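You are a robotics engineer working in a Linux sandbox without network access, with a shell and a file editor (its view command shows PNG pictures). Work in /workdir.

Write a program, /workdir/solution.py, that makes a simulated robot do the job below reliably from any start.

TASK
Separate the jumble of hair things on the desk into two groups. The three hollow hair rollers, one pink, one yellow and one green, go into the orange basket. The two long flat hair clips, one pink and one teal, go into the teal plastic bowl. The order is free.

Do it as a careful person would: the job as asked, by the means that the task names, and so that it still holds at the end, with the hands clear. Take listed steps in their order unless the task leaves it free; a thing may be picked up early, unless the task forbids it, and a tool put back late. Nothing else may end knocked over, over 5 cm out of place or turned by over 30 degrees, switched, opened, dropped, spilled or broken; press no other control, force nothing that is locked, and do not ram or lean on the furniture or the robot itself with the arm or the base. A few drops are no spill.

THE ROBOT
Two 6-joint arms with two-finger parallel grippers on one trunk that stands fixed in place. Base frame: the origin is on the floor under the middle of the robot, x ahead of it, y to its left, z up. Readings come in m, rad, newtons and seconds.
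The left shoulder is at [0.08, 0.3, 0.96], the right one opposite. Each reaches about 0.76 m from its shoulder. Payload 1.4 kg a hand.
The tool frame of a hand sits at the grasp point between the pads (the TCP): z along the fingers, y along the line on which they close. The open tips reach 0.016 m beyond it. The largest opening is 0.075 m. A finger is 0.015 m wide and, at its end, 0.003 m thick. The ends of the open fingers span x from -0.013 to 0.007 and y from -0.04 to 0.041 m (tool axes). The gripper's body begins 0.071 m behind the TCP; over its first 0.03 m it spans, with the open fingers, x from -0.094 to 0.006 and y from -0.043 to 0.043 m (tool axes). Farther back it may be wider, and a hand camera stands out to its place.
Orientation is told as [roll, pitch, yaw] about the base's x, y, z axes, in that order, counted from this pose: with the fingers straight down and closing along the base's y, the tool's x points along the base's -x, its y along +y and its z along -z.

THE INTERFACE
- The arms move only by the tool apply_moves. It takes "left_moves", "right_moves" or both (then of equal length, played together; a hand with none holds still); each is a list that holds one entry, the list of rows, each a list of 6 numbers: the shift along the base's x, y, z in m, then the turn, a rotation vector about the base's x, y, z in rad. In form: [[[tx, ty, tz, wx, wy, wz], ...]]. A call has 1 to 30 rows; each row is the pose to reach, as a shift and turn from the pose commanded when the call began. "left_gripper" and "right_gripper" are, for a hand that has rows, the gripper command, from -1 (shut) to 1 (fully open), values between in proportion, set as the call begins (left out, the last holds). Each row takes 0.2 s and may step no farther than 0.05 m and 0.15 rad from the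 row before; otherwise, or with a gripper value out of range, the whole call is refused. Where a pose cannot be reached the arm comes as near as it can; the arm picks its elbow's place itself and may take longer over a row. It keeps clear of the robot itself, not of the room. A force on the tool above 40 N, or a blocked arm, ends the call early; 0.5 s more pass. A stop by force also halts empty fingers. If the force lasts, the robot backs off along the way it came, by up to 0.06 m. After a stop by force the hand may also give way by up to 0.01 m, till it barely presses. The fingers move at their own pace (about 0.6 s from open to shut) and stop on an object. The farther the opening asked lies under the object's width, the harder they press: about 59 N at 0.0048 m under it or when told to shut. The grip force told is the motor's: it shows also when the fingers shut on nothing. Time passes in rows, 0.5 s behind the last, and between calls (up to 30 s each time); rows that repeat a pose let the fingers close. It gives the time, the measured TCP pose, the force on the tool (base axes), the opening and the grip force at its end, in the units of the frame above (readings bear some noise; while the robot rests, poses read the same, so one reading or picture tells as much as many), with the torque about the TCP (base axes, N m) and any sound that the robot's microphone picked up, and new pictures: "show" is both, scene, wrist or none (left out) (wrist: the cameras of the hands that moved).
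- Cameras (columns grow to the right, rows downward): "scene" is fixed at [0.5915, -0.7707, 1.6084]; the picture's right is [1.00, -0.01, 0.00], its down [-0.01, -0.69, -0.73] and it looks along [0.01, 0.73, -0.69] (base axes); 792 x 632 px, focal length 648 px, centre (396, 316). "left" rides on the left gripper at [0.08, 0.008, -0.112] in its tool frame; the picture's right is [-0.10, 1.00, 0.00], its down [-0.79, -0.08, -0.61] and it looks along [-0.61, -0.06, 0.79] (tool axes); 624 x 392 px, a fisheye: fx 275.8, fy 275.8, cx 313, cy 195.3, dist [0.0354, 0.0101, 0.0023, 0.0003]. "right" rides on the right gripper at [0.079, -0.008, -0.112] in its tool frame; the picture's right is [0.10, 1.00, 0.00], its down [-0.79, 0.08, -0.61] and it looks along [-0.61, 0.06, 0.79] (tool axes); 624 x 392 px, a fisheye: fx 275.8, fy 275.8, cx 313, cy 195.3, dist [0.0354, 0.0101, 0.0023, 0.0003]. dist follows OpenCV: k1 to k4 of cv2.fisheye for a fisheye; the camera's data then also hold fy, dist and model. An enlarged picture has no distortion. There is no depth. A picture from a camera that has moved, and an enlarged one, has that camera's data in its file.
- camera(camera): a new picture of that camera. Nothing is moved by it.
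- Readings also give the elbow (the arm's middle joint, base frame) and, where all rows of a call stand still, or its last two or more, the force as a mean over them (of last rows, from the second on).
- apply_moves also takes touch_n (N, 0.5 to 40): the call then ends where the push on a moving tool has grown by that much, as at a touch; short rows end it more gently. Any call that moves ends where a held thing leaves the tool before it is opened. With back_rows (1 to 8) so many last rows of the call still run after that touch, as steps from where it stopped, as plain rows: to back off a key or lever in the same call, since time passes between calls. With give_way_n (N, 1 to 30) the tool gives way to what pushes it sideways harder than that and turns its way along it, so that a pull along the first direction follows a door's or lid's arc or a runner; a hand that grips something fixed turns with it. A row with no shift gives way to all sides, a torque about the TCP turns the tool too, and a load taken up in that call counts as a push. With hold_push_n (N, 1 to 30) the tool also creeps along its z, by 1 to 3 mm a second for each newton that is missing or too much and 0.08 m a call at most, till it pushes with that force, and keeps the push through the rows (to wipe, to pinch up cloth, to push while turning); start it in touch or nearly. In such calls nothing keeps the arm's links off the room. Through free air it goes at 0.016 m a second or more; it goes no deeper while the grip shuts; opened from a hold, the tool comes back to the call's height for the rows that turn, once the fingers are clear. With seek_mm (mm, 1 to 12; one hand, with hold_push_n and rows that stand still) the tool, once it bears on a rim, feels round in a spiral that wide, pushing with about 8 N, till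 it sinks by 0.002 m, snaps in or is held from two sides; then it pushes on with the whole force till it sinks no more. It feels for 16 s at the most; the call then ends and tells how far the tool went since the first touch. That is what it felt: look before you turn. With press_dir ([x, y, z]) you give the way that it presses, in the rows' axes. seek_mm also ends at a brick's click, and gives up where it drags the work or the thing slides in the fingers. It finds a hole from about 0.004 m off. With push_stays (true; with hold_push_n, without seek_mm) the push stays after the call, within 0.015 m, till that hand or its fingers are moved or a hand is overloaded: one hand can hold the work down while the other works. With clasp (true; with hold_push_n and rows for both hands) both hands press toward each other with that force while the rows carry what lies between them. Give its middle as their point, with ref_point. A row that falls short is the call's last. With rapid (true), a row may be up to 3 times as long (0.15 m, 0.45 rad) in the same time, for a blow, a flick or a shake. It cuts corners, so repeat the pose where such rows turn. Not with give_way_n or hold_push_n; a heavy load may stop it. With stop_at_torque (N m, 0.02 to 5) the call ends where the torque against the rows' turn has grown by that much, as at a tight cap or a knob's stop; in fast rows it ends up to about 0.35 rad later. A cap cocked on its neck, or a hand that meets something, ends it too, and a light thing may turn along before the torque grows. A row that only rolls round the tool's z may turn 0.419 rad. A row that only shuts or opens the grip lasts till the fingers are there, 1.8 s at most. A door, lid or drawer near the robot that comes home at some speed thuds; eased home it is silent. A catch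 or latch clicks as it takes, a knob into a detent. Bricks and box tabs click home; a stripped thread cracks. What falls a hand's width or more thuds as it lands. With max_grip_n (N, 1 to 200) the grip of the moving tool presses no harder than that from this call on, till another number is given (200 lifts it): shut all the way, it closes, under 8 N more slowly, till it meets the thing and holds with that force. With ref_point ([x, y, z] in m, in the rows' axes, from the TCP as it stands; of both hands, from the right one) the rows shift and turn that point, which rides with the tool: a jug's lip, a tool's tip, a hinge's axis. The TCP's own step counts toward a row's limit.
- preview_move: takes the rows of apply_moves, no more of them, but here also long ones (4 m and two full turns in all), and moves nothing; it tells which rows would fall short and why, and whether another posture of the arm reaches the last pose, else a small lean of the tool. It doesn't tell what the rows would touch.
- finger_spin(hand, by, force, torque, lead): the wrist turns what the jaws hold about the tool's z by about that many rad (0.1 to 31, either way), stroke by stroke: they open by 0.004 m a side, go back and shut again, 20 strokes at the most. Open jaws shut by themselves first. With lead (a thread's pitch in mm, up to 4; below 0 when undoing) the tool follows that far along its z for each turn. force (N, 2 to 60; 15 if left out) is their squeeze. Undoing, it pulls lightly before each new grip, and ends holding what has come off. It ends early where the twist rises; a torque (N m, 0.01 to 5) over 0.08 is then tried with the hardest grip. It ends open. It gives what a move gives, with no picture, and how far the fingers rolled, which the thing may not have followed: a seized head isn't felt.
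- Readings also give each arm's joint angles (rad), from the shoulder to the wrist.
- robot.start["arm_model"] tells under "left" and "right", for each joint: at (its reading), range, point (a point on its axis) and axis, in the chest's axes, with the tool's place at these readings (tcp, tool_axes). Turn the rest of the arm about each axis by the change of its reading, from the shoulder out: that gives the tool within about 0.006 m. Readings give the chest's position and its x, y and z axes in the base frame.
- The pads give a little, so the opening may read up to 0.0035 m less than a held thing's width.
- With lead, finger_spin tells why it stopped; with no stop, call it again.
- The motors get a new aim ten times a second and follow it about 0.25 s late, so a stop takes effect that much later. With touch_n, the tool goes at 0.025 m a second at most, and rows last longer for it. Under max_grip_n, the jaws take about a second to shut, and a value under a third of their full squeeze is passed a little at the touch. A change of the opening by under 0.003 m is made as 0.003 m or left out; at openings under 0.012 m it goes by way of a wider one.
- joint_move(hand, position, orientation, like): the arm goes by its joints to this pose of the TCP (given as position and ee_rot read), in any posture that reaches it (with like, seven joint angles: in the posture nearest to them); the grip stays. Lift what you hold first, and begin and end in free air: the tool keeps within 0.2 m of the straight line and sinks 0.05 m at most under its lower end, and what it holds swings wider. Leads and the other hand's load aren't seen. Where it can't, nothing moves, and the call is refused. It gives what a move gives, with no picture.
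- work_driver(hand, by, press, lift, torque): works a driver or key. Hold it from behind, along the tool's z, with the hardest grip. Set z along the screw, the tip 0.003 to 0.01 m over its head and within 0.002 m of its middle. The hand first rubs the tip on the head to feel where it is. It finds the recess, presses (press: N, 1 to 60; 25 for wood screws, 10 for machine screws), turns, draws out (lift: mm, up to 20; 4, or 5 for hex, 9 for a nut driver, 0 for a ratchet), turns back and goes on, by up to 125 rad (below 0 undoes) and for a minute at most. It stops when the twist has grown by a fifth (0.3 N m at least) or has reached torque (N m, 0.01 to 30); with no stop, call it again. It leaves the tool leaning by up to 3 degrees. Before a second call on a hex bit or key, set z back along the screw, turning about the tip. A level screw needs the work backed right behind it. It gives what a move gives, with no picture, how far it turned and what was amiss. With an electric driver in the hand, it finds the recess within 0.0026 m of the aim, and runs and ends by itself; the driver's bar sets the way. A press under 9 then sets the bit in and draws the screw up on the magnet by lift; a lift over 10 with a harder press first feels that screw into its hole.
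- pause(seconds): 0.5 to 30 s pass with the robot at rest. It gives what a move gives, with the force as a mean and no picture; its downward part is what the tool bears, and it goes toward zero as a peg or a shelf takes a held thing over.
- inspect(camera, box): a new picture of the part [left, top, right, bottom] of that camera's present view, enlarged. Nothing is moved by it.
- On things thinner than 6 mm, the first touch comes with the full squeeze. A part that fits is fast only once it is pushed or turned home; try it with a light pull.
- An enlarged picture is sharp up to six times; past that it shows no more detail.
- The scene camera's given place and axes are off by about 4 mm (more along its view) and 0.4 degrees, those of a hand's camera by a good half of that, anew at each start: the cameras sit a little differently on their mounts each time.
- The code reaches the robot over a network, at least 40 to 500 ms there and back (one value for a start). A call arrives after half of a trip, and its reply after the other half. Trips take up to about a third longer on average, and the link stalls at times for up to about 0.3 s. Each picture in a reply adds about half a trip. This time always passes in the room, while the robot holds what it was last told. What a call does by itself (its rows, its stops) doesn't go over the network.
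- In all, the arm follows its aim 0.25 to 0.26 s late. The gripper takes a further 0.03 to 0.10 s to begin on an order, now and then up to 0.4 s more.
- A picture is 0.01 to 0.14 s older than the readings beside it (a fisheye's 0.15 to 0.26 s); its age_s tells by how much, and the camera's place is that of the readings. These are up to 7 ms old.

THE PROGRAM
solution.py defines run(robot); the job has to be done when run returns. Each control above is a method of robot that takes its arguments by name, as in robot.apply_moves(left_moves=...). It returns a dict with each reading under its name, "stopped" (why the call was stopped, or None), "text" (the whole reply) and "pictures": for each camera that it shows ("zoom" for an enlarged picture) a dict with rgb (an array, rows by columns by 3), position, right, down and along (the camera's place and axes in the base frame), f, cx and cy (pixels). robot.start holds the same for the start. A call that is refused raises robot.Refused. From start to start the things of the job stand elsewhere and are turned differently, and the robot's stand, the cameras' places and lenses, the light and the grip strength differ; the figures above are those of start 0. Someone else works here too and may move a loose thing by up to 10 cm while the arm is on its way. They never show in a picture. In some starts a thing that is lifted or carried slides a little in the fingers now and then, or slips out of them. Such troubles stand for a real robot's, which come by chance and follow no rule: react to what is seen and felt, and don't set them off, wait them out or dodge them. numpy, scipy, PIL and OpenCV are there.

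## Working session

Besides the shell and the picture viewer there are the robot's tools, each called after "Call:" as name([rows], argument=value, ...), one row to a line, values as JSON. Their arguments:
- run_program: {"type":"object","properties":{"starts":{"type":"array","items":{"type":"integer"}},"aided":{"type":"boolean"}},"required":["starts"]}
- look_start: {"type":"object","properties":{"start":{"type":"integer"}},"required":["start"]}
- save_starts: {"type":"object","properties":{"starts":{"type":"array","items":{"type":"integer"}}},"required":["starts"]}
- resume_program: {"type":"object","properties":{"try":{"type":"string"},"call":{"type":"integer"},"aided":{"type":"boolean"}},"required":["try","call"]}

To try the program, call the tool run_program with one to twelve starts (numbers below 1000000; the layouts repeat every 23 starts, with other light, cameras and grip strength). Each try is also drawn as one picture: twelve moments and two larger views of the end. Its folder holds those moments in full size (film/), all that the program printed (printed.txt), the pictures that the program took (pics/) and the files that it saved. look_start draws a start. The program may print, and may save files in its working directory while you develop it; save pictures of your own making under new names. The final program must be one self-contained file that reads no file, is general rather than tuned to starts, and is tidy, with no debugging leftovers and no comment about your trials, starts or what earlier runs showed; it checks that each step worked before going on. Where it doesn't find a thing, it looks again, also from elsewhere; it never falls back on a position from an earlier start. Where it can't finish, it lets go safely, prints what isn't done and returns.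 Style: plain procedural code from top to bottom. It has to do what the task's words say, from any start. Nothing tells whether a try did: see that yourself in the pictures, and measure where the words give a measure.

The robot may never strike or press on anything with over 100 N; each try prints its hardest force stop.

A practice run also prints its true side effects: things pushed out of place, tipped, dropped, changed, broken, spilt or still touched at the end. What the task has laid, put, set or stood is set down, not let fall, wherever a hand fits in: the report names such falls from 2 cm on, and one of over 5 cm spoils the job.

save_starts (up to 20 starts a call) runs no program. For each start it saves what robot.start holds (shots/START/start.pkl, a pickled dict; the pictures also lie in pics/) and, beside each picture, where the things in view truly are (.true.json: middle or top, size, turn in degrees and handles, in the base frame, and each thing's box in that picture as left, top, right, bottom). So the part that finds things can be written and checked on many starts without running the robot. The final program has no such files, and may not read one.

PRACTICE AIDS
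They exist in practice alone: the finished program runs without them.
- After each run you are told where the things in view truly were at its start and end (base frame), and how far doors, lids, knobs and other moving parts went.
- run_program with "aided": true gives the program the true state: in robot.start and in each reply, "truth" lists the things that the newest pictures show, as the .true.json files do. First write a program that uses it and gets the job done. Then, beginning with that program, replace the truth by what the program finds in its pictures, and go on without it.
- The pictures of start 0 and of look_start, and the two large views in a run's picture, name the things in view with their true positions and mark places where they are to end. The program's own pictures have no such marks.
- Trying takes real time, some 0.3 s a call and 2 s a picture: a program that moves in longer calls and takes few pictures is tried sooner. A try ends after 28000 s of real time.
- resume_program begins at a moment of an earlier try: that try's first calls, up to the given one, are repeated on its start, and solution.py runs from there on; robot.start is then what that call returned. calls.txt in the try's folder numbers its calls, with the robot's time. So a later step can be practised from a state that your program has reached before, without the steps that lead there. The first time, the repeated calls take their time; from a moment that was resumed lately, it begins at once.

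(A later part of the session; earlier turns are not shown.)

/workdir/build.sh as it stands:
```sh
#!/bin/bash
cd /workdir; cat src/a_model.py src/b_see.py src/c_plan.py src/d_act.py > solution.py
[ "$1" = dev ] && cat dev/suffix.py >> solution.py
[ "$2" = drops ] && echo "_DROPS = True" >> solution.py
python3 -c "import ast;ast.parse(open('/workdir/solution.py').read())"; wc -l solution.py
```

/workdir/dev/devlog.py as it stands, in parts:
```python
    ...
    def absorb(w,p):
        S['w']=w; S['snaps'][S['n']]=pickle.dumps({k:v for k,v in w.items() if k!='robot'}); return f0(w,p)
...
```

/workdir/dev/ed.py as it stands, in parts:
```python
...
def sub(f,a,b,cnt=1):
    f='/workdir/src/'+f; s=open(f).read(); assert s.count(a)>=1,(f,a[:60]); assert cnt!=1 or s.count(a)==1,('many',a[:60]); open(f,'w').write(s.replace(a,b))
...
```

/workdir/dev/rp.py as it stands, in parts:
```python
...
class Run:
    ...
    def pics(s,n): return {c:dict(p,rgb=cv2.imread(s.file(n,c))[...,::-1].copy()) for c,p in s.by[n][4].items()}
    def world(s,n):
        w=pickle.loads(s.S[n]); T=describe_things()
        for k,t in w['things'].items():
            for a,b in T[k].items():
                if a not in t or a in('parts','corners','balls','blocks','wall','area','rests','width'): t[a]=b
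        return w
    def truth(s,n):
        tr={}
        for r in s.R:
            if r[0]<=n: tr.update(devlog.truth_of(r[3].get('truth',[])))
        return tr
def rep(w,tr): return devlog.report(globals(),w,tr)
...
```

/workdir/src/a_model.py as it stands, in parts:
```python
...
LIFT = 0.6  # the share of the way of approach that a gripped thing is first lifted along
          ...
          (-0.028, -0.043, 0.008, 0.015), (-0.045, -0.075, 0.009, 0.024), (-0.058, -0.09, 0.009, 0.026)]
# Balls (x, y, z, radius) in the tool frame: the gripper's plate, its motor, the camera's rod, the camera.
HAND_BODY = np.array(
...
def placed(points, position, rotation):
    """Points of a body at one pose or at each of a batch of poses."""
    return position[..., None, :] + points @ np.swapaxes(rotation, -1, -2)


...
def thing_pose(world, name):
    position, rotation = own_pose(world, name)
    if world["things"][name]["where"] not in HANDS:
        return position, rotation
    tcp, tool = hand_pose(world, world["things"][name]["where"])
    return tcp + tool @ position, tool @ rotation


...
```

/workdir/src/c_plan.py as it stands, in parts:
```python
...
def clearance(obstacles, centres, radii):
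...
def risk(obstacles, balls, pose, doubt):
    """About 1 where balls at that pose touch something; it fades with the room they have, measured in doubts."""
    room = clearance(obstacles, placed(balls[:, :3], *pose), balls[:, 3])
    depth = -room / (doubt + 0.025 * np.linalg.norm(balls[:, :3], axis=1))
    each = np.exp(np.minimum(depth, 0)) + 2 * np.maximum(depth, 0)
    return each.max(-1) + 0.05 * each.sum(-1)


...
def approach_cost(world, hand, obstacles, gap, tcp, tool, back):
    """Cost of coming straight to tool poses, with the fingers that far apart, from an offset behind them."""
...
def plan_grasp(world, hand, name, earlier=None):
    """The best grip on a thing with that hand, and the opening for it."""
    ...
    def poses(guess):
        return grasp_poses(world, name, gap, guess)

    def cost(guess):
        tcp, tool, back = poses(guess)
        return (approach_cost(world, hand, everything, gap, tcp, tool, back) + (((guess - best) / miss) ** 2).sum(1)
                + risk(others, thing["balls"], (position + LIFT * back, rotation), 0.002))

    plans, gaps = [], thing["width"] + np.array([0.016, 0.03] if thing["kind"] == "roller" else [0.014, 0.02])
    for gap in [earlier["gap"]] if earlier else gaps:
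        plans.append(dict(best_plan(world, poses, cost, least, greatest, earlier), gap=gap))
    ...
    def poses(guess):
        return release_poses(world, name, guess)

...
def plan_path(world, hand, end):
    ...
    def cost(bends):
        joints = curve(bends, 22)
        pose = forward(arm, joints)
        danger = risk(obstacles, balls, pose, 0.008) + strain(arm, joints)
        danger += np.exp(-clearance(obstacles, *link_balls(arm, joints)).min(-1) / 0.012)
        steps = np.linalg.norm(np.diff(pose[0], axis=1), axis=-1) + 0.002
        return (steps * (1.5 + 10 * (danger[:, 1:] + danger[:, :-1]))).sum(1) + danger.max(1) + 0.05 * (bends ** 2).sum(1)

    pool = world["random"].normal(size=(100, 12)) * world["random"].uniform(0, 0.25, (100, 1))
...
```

```bash
cd /workdir && cat src/d_act.py; cat dev/ed.py
```

```text
# ---------------------------------------------------------------- moving

def command(world, **arguments):
    """One call of apply_moves; true if it ran to its end."""
    try:
        reading = world["robot"].apply_moves(**arguments)
    except world["robot"].Refused:
        return False
    note_reading(world, reading)
    return not reading["stopped"]


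def rows_along(world, hand, path, count=None, pace=1.0):
    """Evenly spaced rows that take the tool from where it is read through a path of true joints."""
    arm = world["arms"][hand]
    joints = np.vstack([arm["joints"], path - errors(world, hand)[:6]])
    positions, rotations = forward(arm, joints)
    steps = np.maximum(np.linalg.norm(np.diff(positions, axis=0), axis=1) / 0.025,
                       np.linalg.norm(turn_between(rotations[:-1], rotations[1:]), axis=1) / 0.1)
    progress = np.r_[0, np.cumsum(steps + 1e-9)]
    stops = np.linspace(0, progress[-1], 1 + (count or min(int(progress[-1] / pace) + 1, 30)))[1:]
    position, rotation = forward(arm, np.column_stack([np.interp(stops, progress, angle) for angle in joints.T]))
    return [np.c_[position - positions[0], turn_between(rotations[0], rotation)].tolist()]


def follow(world, hand, path, pace=1.0):
    return command(world, **{hand + "_moves": rows_along(world, hand, path, pace=pace)})


def line_to(world, hand, position, rotation):
    start, turn = hand_pose(world, hand)
    share = np.linspace(0, 1, 13)[1:, None]
    return inverse(true_arm(world, hand), start + share * (position - start),
                   turned(share * turn_between(turn, rotation)) @ turn)


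def settle(world, hand, position, rotation, tolerance):
    """Go straight to a pose, and make up for what the soft joints fall short by. False if the tool met something."""
    for step in range(10):
        tcp, tool = hand_pose(world, hand)
        if step and position[2] < tcp[2] and world["arms"][hand]["force"][2] > 6:
            command(world, **{hand + "_moves": [[np.r_[tcp - position, 0, 0, 0].tolist()]]})
            return False
        miss = np.hypot(np.linalg.norm(tcp - position), 0.06 * np.linalg.norm(turn_between(tool, rotation)))
        if miss < tolerance + 0.0003 * step:
            return True
        if not follow(world, hand, line_to(world, hand, position, rotation), pace=0.5):
            return False
    return miss < tolerance + 0.006


def back_off(world, hand, offset):
    """Leave the work by an offset. The joints' friction swallows the first bit of any rise, so that bit comes first."""
    rows = [np.r_[0.013 * UP + share * offset, 0, 0, 0].tolist() for share in np.linspace(0, 1, 6)]
    command(world, **{hand + "_moves": [rows]})


def set_gap(world, hand, gap):
    command(world, **{hand + "_moves": STILL, hand + "_gripper": float(min(2 * gap / FULL_GAP - 1, 1))},
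            max_grip_n=GRIP_N)


def look(world, hands):
    """Look from the scene camera and from these hands, and again while something may still be moving."""
    for _ in range(3):
        reading = world["robot"].apply_moves(show="both", **{hand + "_moves": STILL for hand in hands})
        note_reading(world, reading)
        for hand in HANDS:
            name = held_by(world, hand)
            if name and not grips(world, hand, name):
                set_thing(world, name, None, thing_pose(world, name))
        before = {name: thing_pose(world, name)[0] for name in known(world)}
        found = [name for name in absorb(world, reading["pictures"]) if world["things"][name]["where"] == "desk"]
        if all(name in before and np.linalg.norm(thing_pose(world, name)[0] - before[name]) < 0.012 for name in found):
            return


def grips(world, hand, name):
    width = world["things"][name]["width"]
    return 0.4 * width < world["arms"][hand]["gap"] < width + 0.009


def approach(world, hand, name, planner):
    """Bring a hand to just before the planner's pose, looking and revising after each leg. Gives the plan, or None."""
    thing, plan, close, setbacks = world["things"][name], None, False, 0
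    where = thing["where"]
    for _ in range(16):
        if thing["where"] != where or setbacks > 2:
            break
        plan = planner(world, hand, name, plan)
        (position, rotation), tcp, tool, back = hand_pose(world, hand), plan["tcp"], plan["tool"], plan["back"]
        off = (np.linalg.norm(position - tcp - np.clip((position - tcp) @ back / (back @ back), 0, 1.3) * back)
               + 0.07 * np.linalg.norm(turn_between(rotation, tool)))
        if close and off < 0.014:
            return plan
        if close:
            back_off(world, hand, 0.5 * way_out)
        if abs(plan["gap"] - world["arms"][hand]["gap"]) > 0.004 and where == "desk":
            set_gap(world, hand, plan["gap"])
        close, way_out = off < 0.018 and not close, back
        if close and not settle(world, hand, tcp + 0.4 * back, tool, 0.004):
            back_off(world, hand, 0.5 * back)
            close, plan, setbacks = False, None, setbacks + 1
        elif not close:
            setbacks += not go_one_leg(world, hand, tcp + back, tool)
        look(world, [hand])
    if close:
        back_off(world, hand, 0.5 * way_out)
    return None


def go_one_leg(world, hand, position, rotation):
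    """Go the first stretch of a clear path to a pose. False if there is none, or if the arm was stopped."""
    arm = true_arm(world, hand)
    path, danger = plan_path(world, hand, inverse(arm, position, rotation))
    way = np.cumsum(np.linalg.norm(np.diff(forward(arm, path)[0], axis=0), axis=1))
    return danger < 2 and follow(world, hand, path[1:][way <= way[-1] / (way[-1] // 0.14 + 1)])


def lookout(hand, x, y, z, tilt):
    """A pose high above the desk from which a hand's camera sees its side of it."""
    return np.array([x, y if hand == "left" else -y, z]), turned([0, -tilt, 0]) @ FINGERS_DOWN


def raise_hands(world):
    """Both hands go up from where they start, and only then forward to their lookouts."""
    moves = {}
    for hand in HANDS:
        above = line_to(world, hand, *lookout(hand, hand_pose(world, hand)[0][0], LOOKOUTS[0][1], 1.03, 0.2))
        path = np.vstack([above, inverse(true_arm(world, hand), *lookout(hand, *LOOKOUTS[0]))])
        moves[hand + "_moves"] = rows_along(world, hand, path, count=18)
    command(world, **moves)


def withdraw(world, hand, spot=LOOKOUTS[0]):
    """Take a hand to a lookout, unless it is there."""
    position, rotation = lookout(hand, *spot)
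    if np.linalg.norm(hand_pose(world, hand)[0] - position) > 0.05:
        follow(world, hand, plan_path(world, hand, inverse(true_arm(world, hand), position, rotation))[0])


# ---------------------------------------------------------------- the job

def take_in_hand(world, hand, name):
    """Believe a thing held: shutting has centred it between the pads and turned it along them."""
    (position, rotation), (tcp, tool) = thing_pose(world, name), hand_pose(world, hand)
    position, rotation = (position - tcp) @ tool, tool.T @ rotation
    if world["things"][name]["kind"] == "clip":
        face = rotation[:, 1 + np.abs(rotation[1, 1:]).argmax()]
        square = np.cross(face, [0, np.sign(face[1]), 0])
    else:
        square = np.cross(rotation[:, 0], rotation[:, 0] * [1, 0, 1])
    set_thing(world, name, hand, (position * [1, 0, 1], turned(square) @ rotation))


def pick(world, hand, name):
    """Grip a thing and lift it a little. Gives the grip's plan if the thing is held."""
    thing = world["things"][name]
    thing["tries"] += 1
    plan = approach(world, hand, name, plan_grasp)
    if not plan:
        return None
    settle(world, hand, plan["tcp"], plan["tool"], 0.0015 if thing["kind"] == "clip" else 0.003)
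    set_gap(world, hand, 0)
    thing["handled"] = True
    if grips(world, hand, name):
        take_in_hand(world, hand, name)
        back_off(world, hand, LIFT * plan["back"])
    else:
        set_gap(world, hand, plan["gap"])
        back_off(world, hand, plan["back"])
    look(world, [hand])
    return plan if thing["where"] == hand else None


def come_to_rest(world, name, where):
    """Believe a thing let go: a roller ends on its foot if it was near upright, and otherwise on its side."""
    thing, (position, rotation) = world["things"][name], thing_pose(world, name)
    if thing["kind"] == "roller":
        axis = rotation[:, 0] * np.sign(rotation[2, 0])
        rotation = turned(np.arctan2(axis[1], axis[0]) * UP) @ thing["rests"][int(axis[2] < 0.93)]
        position = position + 0.03 * (rotation[:, 0] - axis)
        position[2] = DESK + 0.003 - (thing["corners"] @ rotation[2]).min()
    else:
        position = position - 0.005 * UP
    set_thing(world, name, where, (position, rotation))


def place(world, hand, name, grasp):
    """Set a held thing into its container and back off; if that fails, it goes back to where it was taken."""
    plan, where = approach(world, hand, name, plan_release), "goal"
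    if not plan and held_by(world, hand):
        approach(world, hand, name, lambda *_: grasp)
        plan, where = grasp, None
    if held_by(world, hand):
        settle(world, hand, plan["tcp"], plan["tool"], 0.003)
        come_to_rest(world, name, where)
        set_gap(world, hand, world["things"][name]["width"] + LET_GO)
        back_off(world, hand, plan["back"])


def next_grasp(world):
    """The easiest grip on any thing that is still to be put away: the hand and the thing."""
    things, choices = world["things"], []
    for name, thing in things.items():
        if thing["goal"] and thing["where"] == "desk" and things[thing["goal"]]["where"] and thing["tries"] < 6:
            ends = np.array([thing_pose(world, name)[0], thing_pose(world, thing["goal"])[0]])
            hand = min(HANDS, key=lambda h: np.linalg.norm(ends - world["arms"][h]["base"], axis=1).max())
            cost = min(plan_grasp(world, hand, name)["cost"], 5) + 0.5 * alike(world, name, thing["goal"])
            choices.append((thing["kind"] == "clip", cost, hand, name))
    return min(choices)[2:] if choices else None


def missing(world):
    return [name for name, thing in world["things"].items() if thing["kind"] != "box" and not thing["where"]]


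def undone(world):
    return [name for name, thing in world["things"].items() if thing["goal"] and thing["where"] != "goal"]


def survey(world):
    """Look over the desk with both hands raised, from one lookout after the other while anything is missing."""
    for spot in LOOKOUTS:
        for hand in HANDS:
            withdraw(world, hand, spot)
        for name in undone(world):  # three cameras together may overrule what was seen before
            world["things"][name]["best_score"] = 0
        look(world, HANDS)
        if not missing(world):
            break
    return missing(world)


def run(robot):
    world = new_world(robot)
    absorb(world, {"scene": robot.start["pictures"]["scene"]})
    raise_hands(world)
    lost = survey(world)
    for _ in range(3):
        for _ in range(20):
            choice = next_grasp(world)
            if not choice:
                break
            hand, name = choice
            withdraw(world, HANDS[1 - HANDS.index(hand)])
            grasp = pick(world, hand, name)
            if grasp:
                place(world, hand, name, grasp)
            if name in undone(world) or set(missing(world)) - set(lost):
                lost = survey(world)
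        lost = survey(world)
        if not undone(world):
            break
    for name in undone(world):
        print(f"Not done: the {name} is not in the {world['things'][name]['goal']}.")
import re
def sub(f,a,b,cnt=1):
    f='/workdir/src/'+f; s=open(f).read(); assert s.count(a)>=1,(f,a[:60]); assert cnt!=1 or s.count(a)==1,('many',a[:60]); open(f,'w').write(s.replace(a,b))
def fn(f,name,new):
    f='/workdir/src/'+f; s=open(f).read(); m=re.search(r'^def %s\(.*?(?=^def |^# ----|\Z)'%name,s,re.S|re.M); assert m,name
    open(f,'w').write(s[:m.start()]+(new.strip('\n')+'\n\n\n' if new else '')+s[m.end():])
```

```bash
cd /workdir && tail -12 src/a_model.py; sed -n 1,130p src/b_see.py
```

```text
    value, random = cost(pool), world["random"]
    for size, keep in zip(np.geomspace(1.3, 0.2, rounds), np.geomspace(parents, 1, rounds).astype(int)):
        pool = pool[np.argsort(value)[:keep]]
        broods = (len(pool), 8 * parents // len(pool))
        jumps = random.normal(size=broods + pool.shape[1:]) * random.uniform(0, size, broods + (1,)) * step
        jumps[:, 0] = 0
        young = np.clip(pool[:, None] + jumps, *bounds)
        values = cost(np.vstack(young)).reshape(broods)
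        pool, value = young[np.arange(len(pool)), values.argmin(1)], values.min(1)
    return pool[value.argmin()], value.min()


# ---------------------------------------------------------------- seeing

def lens_scale(picture, angle):
    return 1 + sum(k * angle ** (2 * n + 2) for n, k in enumerate(picture["dist"]))


def project(picture, pose, points):
    """Pixels of points, for a camera at that pose."""
    seen = (points - pose[0]) @ pose[1]
    if picture.get("model") == "fisheye":
        radius = np.hypot(seen[..., 0], seen[..., 1]) + 1e-12
        angle = np.arctan2(radius, seen[..., 2])
        scale = angle * lens_scale(picture, angle) / radius
    else:
        scale = 1 / np.maximum(seen[..., 2], 0.02)
    return seen[..., :2] * (picture["f"] * scale)[..., None] + [picture["cx"], picture["cy"]]


def rays(picture, pixels):
    """Unit directions through pixels, in the camera's axes."""
    flat = (pixels - [picture["cx"], picture["cy"]]) / picture["f"]
    radius = np.linalg.norm(flat, axis=-1, keepdims=True) + 1e-12
    angle = np.arctan(radius)
    if picture.get("model") == "fisheye":
        for _ in range(8):
            angle = radius / lens_scale(picture, angle)
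    return np.concatenate([flat / radius * np.sin(angle), np.cos(angle)], -1)


def grown(mask, pixels):
    return cv2.dilate(mask.astype(np.uint8), np.ones((2 * pixels + 1,) * 2, np.uint8)) > 0


def colour_masks(rgb):
    """A mask for each colour, ending where the colour has fallen to half its strength nearby."""
    smooth = cv2.GaussianBlur(np.asarray(rgb, np.float32) / 255, (0, 0), 0.7)
    hue, saturation, value = cv2.split(cv2.cvtColor(smooth, cv2.COLOR_RGB2HSV))
    chroma = saturation * value
    warm = (hue > 20) & (hue < 63) & (saturation > 0.3) & (chroma > 0.22)
    plain = warm & (saturation > 0.7) & (value < 0.95)
    orange_hue = np.clip(np.median(hue[plain]), 26, 35) if plain.sum() > 300 else 31
    masks = {
        "orange": warm,
        # Highlights turn orange toward yellow, but they also make it paler.
        "yellow": warm & (hue > orange_hue + 7 + 30 * np.maximum(0.78 - saturation, 0)),
        "green": (hue > 72) & (hue < 155) & (saturation > 0.18) & (chroma > 0.05),
        "teal": (hue > 160) & (hue < 196) & (saturation > 0.25) & (chroma > 0.12),
        "blue": (hue > 200) & (hue < 228) & (saturation > 0.35) & (chroma > 0.14),
        "pink": (hue > 303) & (hue < 352) & (saturation > 0.18) & (chroma > 0.15),
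    }
    for colour, mask in masks.items():
        strongest = cv2.dilate(np.where(mask, chroma, 0), np.ones((5, 5), np.uint8))
        masks[colour] = mask & (chroma > 0.5 * strongest)
    return masks


def robot_mask(world, camera, picture):
    """Where the robot itself, or the edge of the lens, hides the desk."""
    pose = camera_pose(world, camera)
    mask = np.ones(picture["rgb"].shape[:2], np.uint8)
    mask[1:-1, 1:-1] = 0
    for hand in HANDS:
        gap = world["arms"][hand]["gap"]
        if hand == camera:
            blocks = [[(x, side * (gap / 2 + y), z) for z, back, front, thick in FINGER[n:n + 2]
                       for x in (back, front) for y in (0, thick)] for side in (-1, 1) for n in range(5)]
            blocks += [[(x, y + dy, z) for x in (-0.09, 0.009) for dy in (0, 0.022) for z in (-0.058, -0.14)]
                       for y in np.arange(-3, 3) * 0.022]
            for block in blocks:
                pixels = project(picture, pose, placed(np.array(block), *hand_pose(world, hand)))
                cv2.fillConvexPoly(mask, cv2.convexHull(pixels.astype(np.int32)), 1)
            rows, columns = np.indices(mask.shape)
            mask[np.hypot(columns - picture["cx"], rows - picture["cy"]) > 1.12 * picture["f"]] = 1
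            continue
        centres, radii = link_balls(true_arm(world, hand), true_joints(world, hand))
        balls = hand_balls(gap)
        centres, radii = np.vstack([centres, placed(balls[:, :3], *hand_pose(world, hand))]), np.r_[radii, balls[:, 3]]
        sizes = picture["f"] * (radii + 0.008) / np.linalg.norm(centres - pose[0], axis=1)
        for (column, row), size in zip(project(picture, pose, centres), sizes):
            cv2.circle(mask, (int(column), int(row)), int(size) + 1, 1, -1)
    return grown(mask, 2 if camera == "scene" else 5)


def new_view(world, camera, picture):
    """A picture with its colour masks, their filled patches and the patches' edges (pixels, rays, outward ways)."""
    view = dict(camera=camera, picture=picture, masks=colour_masks(picture["rgb"]), patches={}, edges={},
                blind=robot_mask(world, camera, picture))
    for colour, mask in view["masks"].items():
        closed = cv2.morphologyEx(mask.astype(np.uint8), cv2.MORPH_CLOSE, np.ones((5, 5), np.uint8))
        contours = [c for c in cv2.findContours(closed, cv2.RETR_EXTERNAL, cv2.CHAIN_APPROX_NONE)[0]
                    if cv2.contourArea(c) > 12]
        filled = cv2.drawContours(np.zeros_like(closed), contours, -1, 1, -1)
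        view["patches"][colour] = filled > 0
        pixels = np.concatenate([c[::2, 0] for c in contours] + [np.zeros((0, 2), int)])
        pixels = pixels[~view["blind"][pixels[:, 1], pixels[:, 0]]]
        slope = np.stack(np.gradient(cv2.GaussianBlur(filled.astype(np.float32), (0, 0), 1.2))[::-1], -1)
        outward = -slope[pixels[:, 1], pixels[:, 0]]
        outward /= np.linalg.norm(outward, axis=1, keepdims=True) + 1e-9
        edge = rays(picture, pixels + 0.5 + 0.4 * outward)
        beyond = rays(picture, pixels + 0.5 + 1.4 * outward) - edge
        view["edges"][colour] = pixels, edge, beyond / (np.linalg.norm(beyond, axis=1, keepdims=True) + 1e-12)
    return view


def silhouette(world, view, name, parts=None):
    mask = np.zeros(view["blind"].shape, np.uint8)
    camera, pose = camera_pose(world, view["camera"]), thing_pose(world, name)
    for part in parts or world["things"][name]["parts"]:
        points = placed(part, *pose)
        points = points[(points - camera[0]) @ camera[1][:, 2] > -0.3 * np.linalg.norm(points - camera[0], axis=1)]
        if len(points) > 2:
            cv2.fillConvexPoly(mask, cv2.convexHull(project(view["picture"], camera, points).astype(np.int32)), 1)
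    return mask > 0


def mouth(world, view, name):
    return silhouette(world, view, name, [lathe(world["things"][name]["wall"][-2:-1])])


def alike(world, name, other):
    """Whether colour alone cannot be trusted to tell two things apart."""
    colours = {world["things"][name]["colour"], world["things"][other]["colour"]}
    return len(colours) == 1 or colours == {"yellow", "orange"}


def outline_misses(parts, eye, edge, outward, slack):
    """How far edge rays pass outside a thing's outline (rad), with the outline's normal and distance there."""
    found = []
    for part in parts:
        distance = np.linalg.norm(part - eye, axis=1)
```

```bash
cd /workdir && cat dev/suffix.py; cat dev/rp.py | head -80; cat dev/sm.sh; ls; df -h /workdir | tail -1; nproc
```

```text
# ================================================================ DEV ONLY
import sys as _sys, time as _time, pickle as _pickle
_sys.path.insert(0, '/workdir/dev')
import devlog as _devlog
run = _devlog.wrap(globals())
import os; os.environ['OMP_NUM_THREADS']='1'; os.environ['OPENBLAS_NUM_THREADS']='1'
import sys,time,glob,pickle,copy; sys.path.insert(0,'/workdir/dev')
import devlog; from mont import mont
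for _f in ('a_model','b_see','c_plan','d_act'): exec(compile(open(f'/workdir/src/{_f}.py').read(),_f,'exec'))
class Run:
    def __init__(s,d):
        s.d=glob.glob('/workdir/runs/'+d.replace(':','_start'))[0]; s.R,s.S=pickle.load(open(s.d+'/log.pkl','rb'))[:2]
        nums=sorted({int(os.path.basename(f).split('_')[0]) for f in glob.glob(s.d+'/pics/*.png')})[1:]
        s.looks=[r[0] for r in s.R if r[4]]; s.num=dict(zip(s.looks,nums)); s.by={r[0]:r for r in s.R}
    def file(s,n,c): return '%s/pics/%03d_%s.png'%(s.d,s.num[n],c)
    def pics(s,n): return {c:dict(p,rgb=cv2.imread(s.file(n,c))[...,::-1].copy()) for c,p in s.by[n][4].items()}
    def world(s,n):
        w=pickle.loads(s.S[n]); T=describe_things()
        for k,t in w['things'].items():
            for a,b in T[k].items():
                if a not in t or a in('parts','corners','balls','blocks','wall','area','rests','width'): t[a]=b
        return w
    def truth(s,n):
        tr={}
        for r in s.R:
            if r[0]<=n: tr.update(devlog.truth_of(r[3].get('truth',[])))
        return tr
def rep(w,tr): return devlog.report(globals(),w,tr)
def overlay(w,cam,pic,scale=1):
    im=cv2.resize(pic['rgb'][...,::-1].copy(),None,fx=scale,fy=scale,interpolation=cv2.INTER_CUBIC); cp=camera_pose(w,cam)
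    for n in known(w):
        for part in w['things'][n]['parts']:
            P=placed(part,*thing_pose(w,n))
            if ((P-cp[0])@cp[1][:,2]).max()<0: continue
            cv2.polylines(im,[cv2.convexHull(((project(pic,cp,P)*scale-0.5)*16).astype(np.int32))],True,(255,255,255),1,cv2.LINE_AA,4)
    return im
def crop_at(im,w,cam,pic,name,size=(624,392),scale=1):
    u=project(pic,camera_pose(w,cam),thing_pose(w,name)[0]+[0,0,0.04])*scale
    x=int(np.clip(u[0]-size[0]/2,0,im.shape[1]-size[0])); y=int(np.clip(u[1]-size[1]/2,0,im.shape[0]-size[1]))
    return im[y:y+size[1],x:x+size[0]].copy()
CAM={'l':'left','r':'right','s':'scene'}
if __name__=='__main__':
    # rp.py RUN cols scale mode focus 84l 87s ...   mode: raw|ov
    r=Run(sys.argv[1]); ims=[]
    for a in sys.argv[6:]:
        n,c=int(a[:-1]),CAM[a[-1]]; P=r.pics(n); w=r.world(n); k=2 if c=='scene' else 1
        if sys.argv[4]=='ov': print(a,absorb(w,P),rep(w,r.truth(n))); im=overlay(w,c,P[c],k)
        elif sys.argv[4]=='pre': im=overlay(w,c,P[c],k)
        else: im=cv2.resize(P[c]['rgb'][...,::-1].copy(),None,fx=k,fy=k,interpolation=cv2.INTER_CUBIC)
        if c=='scene': im=crop_at(im,w,c,P[c],sys.argv[5].replace('_',' '),scale=2)
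        cv2.putText(im,a,(3,18),0,0.6,(0,255,255),2); ims.append(im)
    mont(ims,'/workdir/dev/m1.png',int(sys.argv[2]),float(sys.argv[3]))
#!/bin/bash
for d in /workdir/runs/$1_start*; do echo "== $(basename $d) looks $(grep -c LOOK $d/log.txt) $(cat $d/printed.txt | head -3)"; grep -h "STOP\|NOTE\|moved\|False\|REFU\|Error\|None$" $d/log.txt | cut -c1-130 | sed 's/  */ /g; s/truth moved/mv/; s/ at \[[^]]*\]//'; grep CHANGED $d/log.txt | tail -n +3 | sed "s/ .*CHANGED//; s/'//g; s/ roller/R/g; s/ clip/C/g" | tr '\n' ' '; echo; done
build.sh
dev
pics
runs
shots
solution.py
src
start0
/dev/vda        252G  4.4G   77G   6% /
2
```

```bash
cd /workdir && cat dev/devlog.py; head -60 runs/011_start67/log.txt | cut -c1-200
```

```text
import sys,time,pickle,traceback,numpy as np,copy
def truth_of(T,DESK=0.843):
    out={}; clips=[t for t in T if t['name']=='sectioning clip']
    for t in T:
        n=t['name']
        if 'size' not in t: continue
        c=np.array(t['centre']); a=np.radians(t['yaw'])
        if n=='hair roller': n={0.036:'pink',0.04:'green',0.03:'yellow'}.get(min(t['size']),'x')+' roller'
        elif n=='roller basket': n='basket'; c[2]=DESK
        elif n=='tint bowl': n='bowl'; c=c-0.0175*np.array([np.cos(a),np.sin(a),0]); c[2]=DESK
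        elif n=='hair pins box': n='pin box'; c[2]=DESK
        elif n=='sectioning clip' and len(clips)==2: n='pink clip' if t is clips[0] else 'teal clip'; c[2]+=0.003
        else: continue
        out[n]=(c,a,t.get('tilt',0))
    return out
def short(n): return {'basket':'BA','bowl':'BO','pin box':'PB'}.get(n) or n[0]+n.split()[1][0]
def report(G,w,tr):
    o=[]
    for n,t in w['things'].items():
        s=short(n)
        if not t['where']: o.append(s+':NONE'); continue
        s+={'desk':'','goal':'@G'}.get(t['where'],'@H')
        p,R=G['thing_pose'](w,n)
        if n not in tr: s+=':?'
        else:
            s+=':%.0f,%.0f,%.0f'%tuple((p-tr[n][0])*1000)
            if t['kind']=='roller': s+='/t%.0f(%d)'%(np.degrees(np.arccos(min(1,abs(R[2,0])))),tr[n][2]) if (R[2,0]<0.99 or tr[n][2]) else ''
            elif n!='basket':
                s+='/%.0f'%(((np.degrees(np.arctan2(R[1,0],R[0,0])-tr[n][1])+90)%(180 if n=='pin box' else 360))-90)
                if R[2,2]<0.99 or tr[n][2]: s+='/t%.0f(%d)'%(np.degrees(np.arccos(min(1,R[2,2]))),tr[n][2])
            elif tr[n][2]: s+='/TILT%d'%tr[n][2]
        if 'dbg' in t and t['where'] in('desk','goal'): s+='[%.1f/%.1f]'%t['dbg']
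        o.append(s)
    return ' '.join(o).replace('-0,','0,').replace(',-0',',0')
def wrap(G):
    np.set_printoptions(suppress=True)
    run=G['run']; S=dict(tr={},t=0,n=0,f=None,replies=[],snaps={})
    def log(*a):
        print('#%d %.0fs'%(S['n'],S['t']),*a,file=S['f'],flush=True)
    G['_log']=log
    def hook(name,after):
        if name not in G: return
        f=G[name]
        def g(*a,**k):
            t=time.process_time(); r=f(*a,**k); after(r,time.process_time()-t,*a,**k); return r
        G[name]=g
    f0=G['absorb']
    def absorb(w,p):
        S['w']=w; S['snaps'][S['n']]=pickle.dumps({k:v for k,v in w.items() if k!='robot'}); return f0(w,p)
    G['absorb']=absorb
    hook('absorb',lambda r,dt,w,p:log('LOOK',''.join(c[0] for c in p),'%.1f'%dt,report(G,w,S['tr']),('CHANGED '+str(r)) if r else ''))
    def dbg(r,dt,w,v,c,n,p,R):
        if sys._getframe(2).f_code.co_name=='recheck': w['things'][n]['dbg']=(r[0][0],r[1][0])
    hook('support',dbg)
    hook('plan_grasp',lambda r,dt,w,h,n,*a,**k:log('grasp',h,n,'%.2f gap%.0f'%(r['cost'],r['gap']*1e3),np.round(r['guess'],3)))
    hook('plan_release',lambda r,dt,w,h,n,*a,**k:log('release',n,'%.2f'%r['cost'],np.round(r['guess'],3)))
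    hook('plan_path',lambda r,dt,w,h,*a,**k:log('path',h,'risk %.2f'%r[1]))
    hook('settle',lambda r,dt,w,h,p,R,tol,*a,**k:log('settle',h,r,'tol%.1f'%(tol*1e3),'at',np.round(p,3),'miss',np.round((G['hand_pose'](w,h)[0]-p)*1e3,1),'%.1fdeg'%np.degrees(np.linalg.norm(G['turn_between'](G['hand_pose'](w,h)[1],R))),'F',S['r'][h+'_ft_force']))
    hook('set_gap',lambda r,dt,w,h,g:log('gap',h,'%.1f -> %.1f'%(g*1e3,w['arms'][h]['gap']*1e3),S['r'][h+'_gripper_force']))
    hook('pick',lambda r,dt,w,h,n,*a:log('PICK',h,n,bool(r)))
    hook('place',lambda r,dt,w,h,n,*a:log('PLACE',h,n,w['things'][n]['where']))
    class Proxy:
        def __init__(s,rb): s.rb=rb; s.start=rb.start; s.Refused=rb.Refused
        def __getattr__(s,name):
            def call(**k):
                if k.get('show') and 'w' in S and S['drops']:
                    for h in G['HANDS']:
                        n=G['held_by'](S['w'],h)
                        if n in S['drops']:
                            S['drops'][n]-=1
                            if S['drops'][n]<0:
                                del S['drops'][n]; log('NOTE test drop of',n,np.round(G['thing_pose'](S['w'],n)[0],3))
                                for g in (2*(S['w']['things'][n]['width']+0.008)/0.075-1,-1): call(**{h+'_moves':G['STILL'],h+'_gripper':g})
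                try: r=getattr(s.rb,name)(**k)
                except s.rb.Refused as e: log('REFUSED',e); raise
                S['n']+=1; S['t']=r.get('t',S['t']); S['r']=r
                if 'truth' in r:
                    tr=truth_of(r['truth'])
                    for n,v in tr.items():
                        if n in S['tr'] and 'w' in S and n in S['w']['things'] and S['w']['things'][n]['where'] not in('left','right') and np.linalg.norm(v[0]-S['tr'][n][0])>(0.003 if ' ' not in n else 0.008): log('  truth moved',n,np.round((v[0]-S['tr'][n][0])*1e3))
                    S['tr'].update(tr)
                if r.get('stopped'): log('STOPPED',r['stopped'])
                for key in r:
                    if 'reach' in key or 'sound' in key or 'heard' in key: log('NOTE',key,r[key])
                S['replies'].append((S['n'],name,k,{a:b for a,b in r.items() if a!='pictures'},{c:{a:b for a,b in p.items() if a!='rgb'} for c,p in r.get('pictures',{}).items()}))
                return r
            return call
    def new_run(robot):
        S.update(f=open('log.txt','w'),n=0,t=0,replies=[],snaps={},tr=truth_of(robot.start.get('truth',[]))); t=time.time()
        rg=np.random.default_rng(int(abs(robot.start['left_position'][0]*1e4+robot.start['right_position'][1]*1e6)))
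        S['drops']={str(rg.choice(c)):int(rg.choice([0,0,1,1,2,3])) for c in (['pink roller','green roller','yellow roller'],['pink clip','teal clip'])} if G.get('_DROPS') else {}
        try: run(Proxy(robot))
        except Exception: log(traceback.format_exc()); print(traceback.format_exc()[-600:])
        log('END real %.0fs cpu %.0fs'%(time.time()-t,time.process_time()))
        pickle.dump((S['replies'],S['snaps']),open('log.pkl','wb'))
    return new_run
#0 0s LOOK s 1.2 BA:-2,2,0 BO:-2,3,0/1 PB:-6,-2,0/-2 pr:207,-399,0 gr:-5,-1,0 yr:-7,4,0 pc:NONE tc:NONE CHANGED ['basket', 'bowl', 'pin box', 'pink roller', 'green roller', 'yellow roller']
#2 6s LOOK srl 6.7 BA:-1,2,-1[1.9/2.2] BO:0,3,-1/-0[1.3/2.2] PB:-6,-3,0/-2[10.5/12.6] pr:-4,-1,0[0.7/1.4] gr:-4,-2,0[1.9/2.2] yr:-6,0,1[2.0/2.8] pc:-1,3,0/1 tc:-1,2,1/-0 CHANGED ['pink roller', 'pink 
#3 14s LOOK srl 5.1 BA:-1,2,-1[1.9/2.2] BO:1,3,-1/-0[1.4/2.1] PB:-5,-3,-1/-2[10.5/12.5] pr:-4,-1,0[1.1/1.2] gr:-4,-2,0[1.9/2.2] yr:-6,-1,1[2.0/2.8] pc:0,3,0/1[2.7/3.4] tc:-1,2,1/-1[2.0/3.1] 
#3 14s grasp left pink roller 0.11 gap52 [-0.169 -0.003  0.708  0.619  0.018  0.   ]
#3 14s grasp left green roller 0.01 gap70 [0.256 0.001 0.66  0.6   0.017 0.001]
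#3 14s grasp left yellow roller 0.07 gap60 [-0.106  0.002  0.722  0.493  0.018  0.   ]
#3 14s grasp right pink clip 1.02 gap33 [ 0.96  -0.267  0.099  0.25   0.03   0.   ]
#3 14s grasp right teal clip 2.77 gap33 [ 0.009  0.31  -0.124  0.311 -0.029  0.   ]
#3 14s grasp left green roller 0.01 gap70 [0.253 0.001 0.66  0.603 0.017 0.001]
#4 29s gap left 70.0 -> 69.0 0.1
#4 29s path left risk 0.00
#6 32s LOOK sl 2.5 BA:-2,2,-1[1.3/1.4] BO:1,3,-1/-0[0.6/0.9] PB:-5,-1,-1/-1[5.8/7.7] pr:-4,-1,0[1.1/1.2] gr:-4,-2,-1[1.8/2.1] yr:-6,-1,1[1.7/2.1] pc:0,3,0/1[1.6/1.9] tc:-1,1,2/-1[1.3/1.9] 
#6 32s grasp left green roller 0.01 gap70 [0.253 0.001 0.66  0.603 0.017 0.001]
#6 32s path left risk 0.00
#8 37s LOOK sl 2.3 BA:0,2,-1[1.0/1.3] BO:1,3,-1/0[0.6/0.8] PB:-4,1,-1/-1[7.5/9.6] pr:-4,-2,1[1.1/1.3] gr:-4,-1,-1[1.8/2.1] yr:-6,0,1[1.7/2.1] pc:0,3,0/1[0.4/0.6] tc:-1,1,2/-1[0.5/0.7] 
#8 37s grasp left green roller 0.01 gap70 [0.253 0.001 0.66  0.603 0.017 0.001]
#9 41s settle left True tol4.0 at [0.512 0.421 0.912] miss [0.9 0.7 0.2] 0.3deg F [-0.2, -1.0, 2.3]
#10 42s LOOK sl 2.5 BA:0,2,-1[0.9/1.1] BO:1,3,-1/0[0.6/0.8] PB:-4,1,0/-1[7.0/8.5] pr:-3,-3,1[1.1/1.2] gr:-4,0,-1[1.4/1.7] yr:-6,1,0[1.4/1.7] pc:0,3,0/1[0.4/0.6] tc:-1,1,2/-1[0.5/0.7] 
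#10 42s grasp left green roller 0.01 gap70 [0.253 0.001 0.66  0.603 0.017 0.001]
#11 46s settle left True tol3.0 at [0.518 0.423 0.888] miss [ 0.8  0.3 -1.1] 0.2deg F [3.3, 1.2, 2.1]
#12 49s gap left 0.0 -> 38.7 16.5
#14 51s LOOK sl 1.6 BA:0,3,-1[0.9/1.2] BO:1,3,-1/0[0.6/0.8] PB:-4,1,-1/-1[3.7/5.4] pr:-3,-2,1[1.1/1.2] gr@H:-5,-1,1/t2(2) yr:-6,1,0[0.9/1.1] pc:0,3,0/1[0.4/0.5] tc:0,0,2/-2[0.5/0.7] 
#14 51s PICK left green roller True
#14 51s release green roller 0.34 [-0.228  0.007  0.578  0.526 -0.053  0.011  0.004]
#14 51s path left risk 0.00
#16 56s LOOK sl 1.8 BA:0,2,-1[1.3/1.5] BO:1,3,-1/0[0.6/0.8] PB:-4,2,-1/-1[7.3/9.2] pr:-4,-1,1[1.1/1.2] gr@H:-4,-1,2/t8(9) yr:-5,2,0[1.8/2.3] pc:0,3,0/1[0.4/0.5] tc:0,0,2/-2[0.5/0.7] 
#16 56s release green roller 0.34 [-0.226  0.006  0.577  0.526 -0.053  0.011  0.004]
#16 56s path left risk 0.00
#18 61s LOOK sl 2.3 BA:0,2,-1[1.1/1.3] BO:1,3,-1/0[0.8/1.1] PB:-3,3,-1/-2[8.5/11.7] pr:-4,0,1[-0.0/0.0] gr@H:-2,-2,3/t11(14) yr:-6,3,0[1.8/2.2] pc:0,3,0/1[0.4/0.5] tc:0,0,2/-2[0.5/0.7] 
#18 61s release green roller 0.38 [-0.226  0.006  0.578  0.526 -0.053  0.011  0.004]
#18 61s path left risk 0.00
#20 66s LOOK sl 2.5 BA:0,2,-1[1.2/1.4] BO:1,3,-1/0[0.8/1.3] PB:-3,3,-1/-2[8.5/11.9] pr:-4,-1,1[1.0/1.1] gr@H:0,-1,2/t8(10) yr:-5,3,0[1.9/2.4] pc:0,3,0/1[1.0/1.2] tc:-1,0,2/-2[0.5/0.7] 
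#20 66s release green roller 0.39 [-0.227  0.006  0.578  0.526 -0.053  0.011  0.004]
#20 66s path left risk 0.00
#22 71s LOOK sl 2.3 BA:-1,2,-1[1.1/1.3] BO:1,3,-1/0[0.7/1.3] PB:-3,2,0/-2[6.0/9.6] pr:-3,0,1[1.4/1.6] gr@H:2,-1,1/t8(4) yr:-6,3,0[1.1/1.4] pc:0,3,0/1[1.3/1.6] tc:0,0,2/-1[1.2/1.7] 
#22 71s release green roller 0.39 [-0.225  0.005  0.58   0.526 -0.053  0.011  0.004]
#24 76s settle left True tol4.0 at [0.571 0.162 0.909] miss [-0.6 -0.5  0. ] 0.3deg F [0.8, 0.1, 1.5]
#25 77s LOOK sl 2.5 BA:-2,3,-1[1.1/1.2] BO:1,3,-1/0[0.7/1.2] PB:-3,0,0/-1[4.1/8.0] pr:-1,1,1[1.4/1.6] gr@H:2,0,2/t8(5) yr:-6,2,0[0.8/1.1] pc:0,3,0/1[1.2/1.5] tc:0,0,2/-1[1.2/1.6] 
#25 77s release green roller 0.39 [-0.225  0.005  0.581  0.526 -0.053  0.012  0.004]
#26 80s settle left True tol3.0 at [0.576 0.162 0.89 ] miss [1.  0.3 0.1] 0.2deg F [0.8, 0.0, 2.6]
#27 82s gap left 52.0 -> 51.6 0.1
#28 83s PLACE left green roller goal
#28 83s grasp left pink roller 0.11 gap66 [-0.836 -0.004  0.717  0.607  0.018  0.001]
#28 83s grasp left yellow roller 0.01 gap60 [0.268 0.001 0.691 0.582 0.017 0.001]
#28 83s grasp right pink clip 1.06 gap33 [ 0.357 -0.265  0.092  0.25   0.031  0.   ]
#28 83s grasp right teal clip 2.91 gap33 [-1.035  0.308 -0.143  0.373 -0.03   0.   ]
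#28 83s grasp left pink roller 0.11 gap66 [-0.836 -0.004  0.716  0.589  0.018  0.001]
#29 92s gap left 66.0 -> 65.7 0.0
#29 92s path left risk 0.00
#31 94s LOOK sl 2.5 BA:-1,3,-1[1.4/1.5] BO:1,3,-1/0[0.8/1.1] PB:-4,0,0/-1[6.9/9.6] pr:-1,1,1[0.0/0.1] gr@G:2,2,-1[0.5/1.5] yr:-6,2,0[0.8/1.1] pc:0,3,0/1[0.4/0.5] tc:-1,0,2/-1[0.5/0.7] 
#31 94s grasp left pink roller 0.11 gap66 [-0.834 -0.004  0.717  0.589  0.018  0.001]
#31 94s path left risk 0.00
#33 99s LOOK sl 2.4 BA:-1,4,-1[1.3/1.4] BO:1,3,-1/0[0.7/0.9] PB:-4,0,0/-2[9.7/11.8] pr:-1,-1,1[0.4/0.5] gr@G:2,2,-1[0.2/1.2] yr:-6,3,0[0.8/1.1] pc:0,3,0/1[0.4/0.5] tc:-1,0,2/-1[0.5/0.7] 
#33 99s grasp left pink roller 0.12 gap66 [-0.839 -0.004  0.717  0.589  0.018  0.001]
#33 99s path left risk 0.00
#35 104s LOOK sl 2.3 BA:-1,5,-1[1.0/1.2] BO:1,3,-1/0[0.6/0.7] PB:-4,2,0/-1[8.4/11.1] pr:-2,-1,1[1.0/1.2] gr@G:2,2,-1[0.1/1.0] yr:-5,-1,0[1.7/2.1] pc:0,3,0/1[0.4/0.5] tc:-1,1,2/-1[0.5/0.7] 
#35 104s grasp left pink roller 0.12 gap66 [-0.842 -0.004  0.718  0.589  0.018  0.001]
#37 109s settle left True tol4.0 at [0.591 0.349 0.913] miss [-0.1 -1.3 -2. ] 0.5deg F [-1.6, -0.1, 1.0]
#38 110s LOOK sl 2.5 BA:0,5,-1[0.8/1.1] BO:1,4,-1/0[0.6/0.8] PB:-4,3,0/-1[7.1/9.4] pr:-3,-4,1[1.0/1.1] gr@G:2,2,-1[0.1/1.0] yr:-6,0,0[2.0/2.4] pc:0,3,0/1[0.4/0.5] tc:-1,1,2/-2[0.5/0.7] 
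#38 110s grasp left pink roller 0.13 gap66 [-0.848 -0.004  0.718  0.588  0.018  0.001]
```

```bash
cd /workdir && python3 - <<'E'
import sys; sys.path.insert(0,'/workdir/dev')
from ed import *
sub('c_plan.py','''        tcp, tool, back = poses(guess)
        return (approach_cost(world, hand, everything, gap, tcp, tool, back) + (((guess - best) / miss) ** 2).sum(1)
                + risk(others, thing["balls"], (position + LIFT * back, rotation), 0.002))
''','''        tcp, tool, back = poses(guess)
        between = np.array([(x, y, z) for x, z in PAD for y in np.linspace(-0.4 * gap, 0.4 * gap, 9)])
        pinched = clearance(others, placed(between, tcp, tool), 0.002).min(-1) < 0
        return (approach_cost(world, hand, everything, gap, tcp, tool, back) + (((guess - best) / miss) ** 2).sum(1)
                + risk(others, thing["balls"], (position + LIFT * back, rotation), 0.002) + 20 * pinched)
''')
sub('a_model.py','''# Balls (x, y, z, radius) in the tool frame''','''PAD = [(-0.004, 0.013), (0.004, 0.013), (-0.01, 0), (0.004, 0), (-0.008, -0.015)]  # x, z of spots that grip
# Balls (x, y, z, radius) in the tool frame''')
sub('c_plan.py','''        return (steps * (1.5 + 10 * (danger[:, 1:] + danger[:, :-1]))).sum(1) + danger.max(1) + 0.05 * (bends ** 2).sum(1)
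''','''        toll = 1.5 + 10 * (danger[:, 1:] + danger[:, :-1])
        return (steps * toll).sum(1) + danger.max(1) + 0.05 * (bends ** 2).sum(1)
''')
sub('d_act.py','''        plan = planner(world, hand, name, plan)
        (position''','''        earlier, plan = plan, planner(world, hand, name, plan)
        if earlier and np.linalg.norm(plan["tcp"] - earlier["tcp"]) > 0.03:  # the aim may be moving with the hand
            setbacks += 0.75
        (position''')
sub('d_act.py','''print(f"Not done: the {name} is not in the {world['things'][name]['goal']}.")''','''print(f"Not done, as far as can be seen: the {name} is not in the {world['things'][name]['goal']}.")''')
E
awk 'length>120{print FILENAME": "FNR}' src/*.py
cat > dev/t_str.py <<'E'
from rp import *
import time
r=Run('011:67')
ns=[n for n in r.S if 140<=n<=160]; print(ns)
for n in ns[:4]:
    w=r.world(n); absorb(w,r.pics(n)); print(n,rep(w,r.truth(n)))
    if w['things']['pink clip']['where']!='desk': continue
    for k in range(2):
        t=time.time(); p=plan_grasp(w,'right','pink clip'); print('%.2f'%p['cost'],p['gap'],np.round(p['guess'],3),np.round(p['tcp'],3),'r from bowl %.3f'%np.linalg.norm((p['tcp']-thing_pose(w,'bowl')[0])[:2]),'%.1fs'%(time.time()-t))
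    print(np.round(thing_pose(w,'pink clip')[0],3),np.round(thing_pose(w,'pink clip')[1],2),np.round(thing_pose(w,'bowl')[0],3))
E
cd dev && python3 t_str.py; grep "grasp right" ../runs/011_start67/log.txt | tail -12
```

```text
[141, 143, 149, 151, 159, 160]
141 BA:0,8,-1[0.8/0.9] BO:0,6,-2/1[0.9/1.1] PB:-4,8,-2/-2[2.3/3.3] pr@G:-16,9,-1/t90(90)[-0.0/0.1] gr@G:2,2,-1[0.2/1.0] yr@G:3,6,-1[1.3/1.6] pc:-2,11,-2/2/t90(90)[0.2/0.2] tc@H:-1,12,-4/2/t27(29)
4.06 0.027 [-0.413 -0.663  0.138  0.25  -0.021  0.   ] [ 0.583 -0.116  0.866] r from bowl 0.078 1.6s
4.06 0.027 [ 0.408 -0.663  0.138  0.25  -0.021  0.   ] [ 0.583 -0.116  0.866] r from bowl 0.078 1.6s
[ 0.579 -0.135  0.85 ] [[-0.68  0.   -0.74]
 [-0.74  0.01  0.68]
 [ 0.01  1.   -0.  ]] [ 0.617 -0.186  0.841]
143 BA:0,8,-1[0.6/0.6] BO:0,6,-2/1[1.1/1.4] PB:-4,9,-2/-1[2.3/3.3] pr@G:-16,9,-1/t90(90)[-0.0/0.1] gr@G:2,2,-1[0.1/0.9] yr@G:3,6,-1[1.3/1.6] pc:-2,12,-2/1/t90(90)[0.1/0.2] tc@H:-1,12,-3/1/t27(29)
4.02 0.027 [ 0.209 -0.663  0.139  0.25  -0.02   0.   ] [ 0.583 -0.116  0.866] r from bowl 0.078 1.6s
4.02 0.027 [-0.035 -0.662  0.138  0.25  -0.02   0.   ] [ 0.583 -0.116  0.866] r from bowl 0.078 1.7s
[ 0.579 -0.134  0.85 ] [[-0.68  0.   -0.74]
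 [-0.74  0.01  0.68]
 [ 0.01  1.   -0.  ]] [ 0.617 -0.186  0.841]
149 BA:0,8,-1[0.5/0.6] BO:0,6,-2/1[0.9/1.2] PB:-4,9,-2/-2[2.3/3.3] pr@G:-16,9,-1/t90(90)[-0.0/0.1] gr@G:2,2,-1[0.1/0.9] yr@G:3,6,-1[1.3/1.6] pc:-2,11,-2/1/t90(90)[0.1/0.3] tc@G:-1,9,4/5/t27(13)[1.0/1.6]
4.05 0.027 [ 0.225 -0.662  0.136  0.25  -0.021  0.   ] [ 0.583 -0.116  0.866] r from bowl 0.078 2.0s
4.05 0.027 [-0.316 -0.662  0.136  0.25  -0.021  0.   ] [ 0.583 -0.116  0.866] r from bowl 0.078 2.0s
[ 0.579 -0.135  0.85 ] [[-0.68  0.   -0.74]
 [-0.74  0.01  0.68]
 [ 0.01  1.   -0.  ]] [ 0.617 -0.186  0.841]
151 BA:0,8,-1[0.7/0.8] BO:0,6,-2/1[1.0/1.3] PB:-4,9,-2/-2[2.8/3.9] pr@G:-16,9,-1/t90(90)[-0.0/0.1] gr@G:2,2,-1[0.1/0.9] yr@G:3,6,-1[1.3/1.6] pc:-3,11,-2/1/t90(90)[0.7/0.9] tc@G:-1,9,4/5/t27(13)[1.0/1.6]
4.03 0.027 [-0.24  -0.659  0.133  0.25  -0.021  0.   ] [ 0.583 -0.117  0.866] r from bowl 0.078 1.8s
4.03 0.027 [-0.224 -0.659  0.133  0.25  -0.021  0.   ] [ 0.583 -0.117  0.866] r from bowl 0.078 1.7s
[ 0.578 -0.135  0.85 ] [[-0.68  0.   -0.74]
 [-0.74  0.01  0.68]
 [ 0.01  1.   -0.01]] [ 0.617 -0.186  0.841]
#110 302s grasp right pink clip 1.04 gap33 [ 0.846 -0.271  0.104  0.265  0.029  0.   ]
#121 327s grasp right pink clip 2.57 gap33 [ 0.637 -0.239  0.327  0.255  0.008  0.   ]
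#121 327s grasp right teal clip 0.74 gap33 [ 0.108 -0.262  0.43   0.25   0.014  0.   ]
#121 327s grasp right teal clip 0.74 gap33 [ 0.28  -0.262  0.43   0.25   0.014  0.   ]
#124 339s grasp right teal clip 0.74 gap33 [ 0.281 -0.262  0.43   0.25   0.014  0.   ]
#126 345s grasp right teal clip 0.74 gap33 [ 0.281 -0.262  0.43   0.25   0.014  0.   ]
#128 350s grasp right teal clip 0.73 gap33 [ 0.28  -0.261  0.43   0.25   0.014  0.   ]
#130 354s grasp right teal clip 0.72 gap33 [ 0.281 -0.259  0.429  0.25   0.014  0.   ]
#146 384s grasp right pink clip 2.55 gap33 [ 1.932 -0.238  0.322  0.25   0.01   0.   ]
#146 384s grasp right pink clip 2.54 gap33 [ 0.09  -0.24   0.325  0.255  0.01   0.   ]
#149 392s grasp right pink clip 2.54 gap33 [ 0.085 -0.237  0.323  0.254  0.01   0.   ]
#151 396s grasp right pink clip 2.60 gap33 [ 0.081 -0.237  0.319  0.253  0.009  0.   ]
```

```bash
cd /workdir && ./build.sh dev drops
```

```text
1140 solution.py
```

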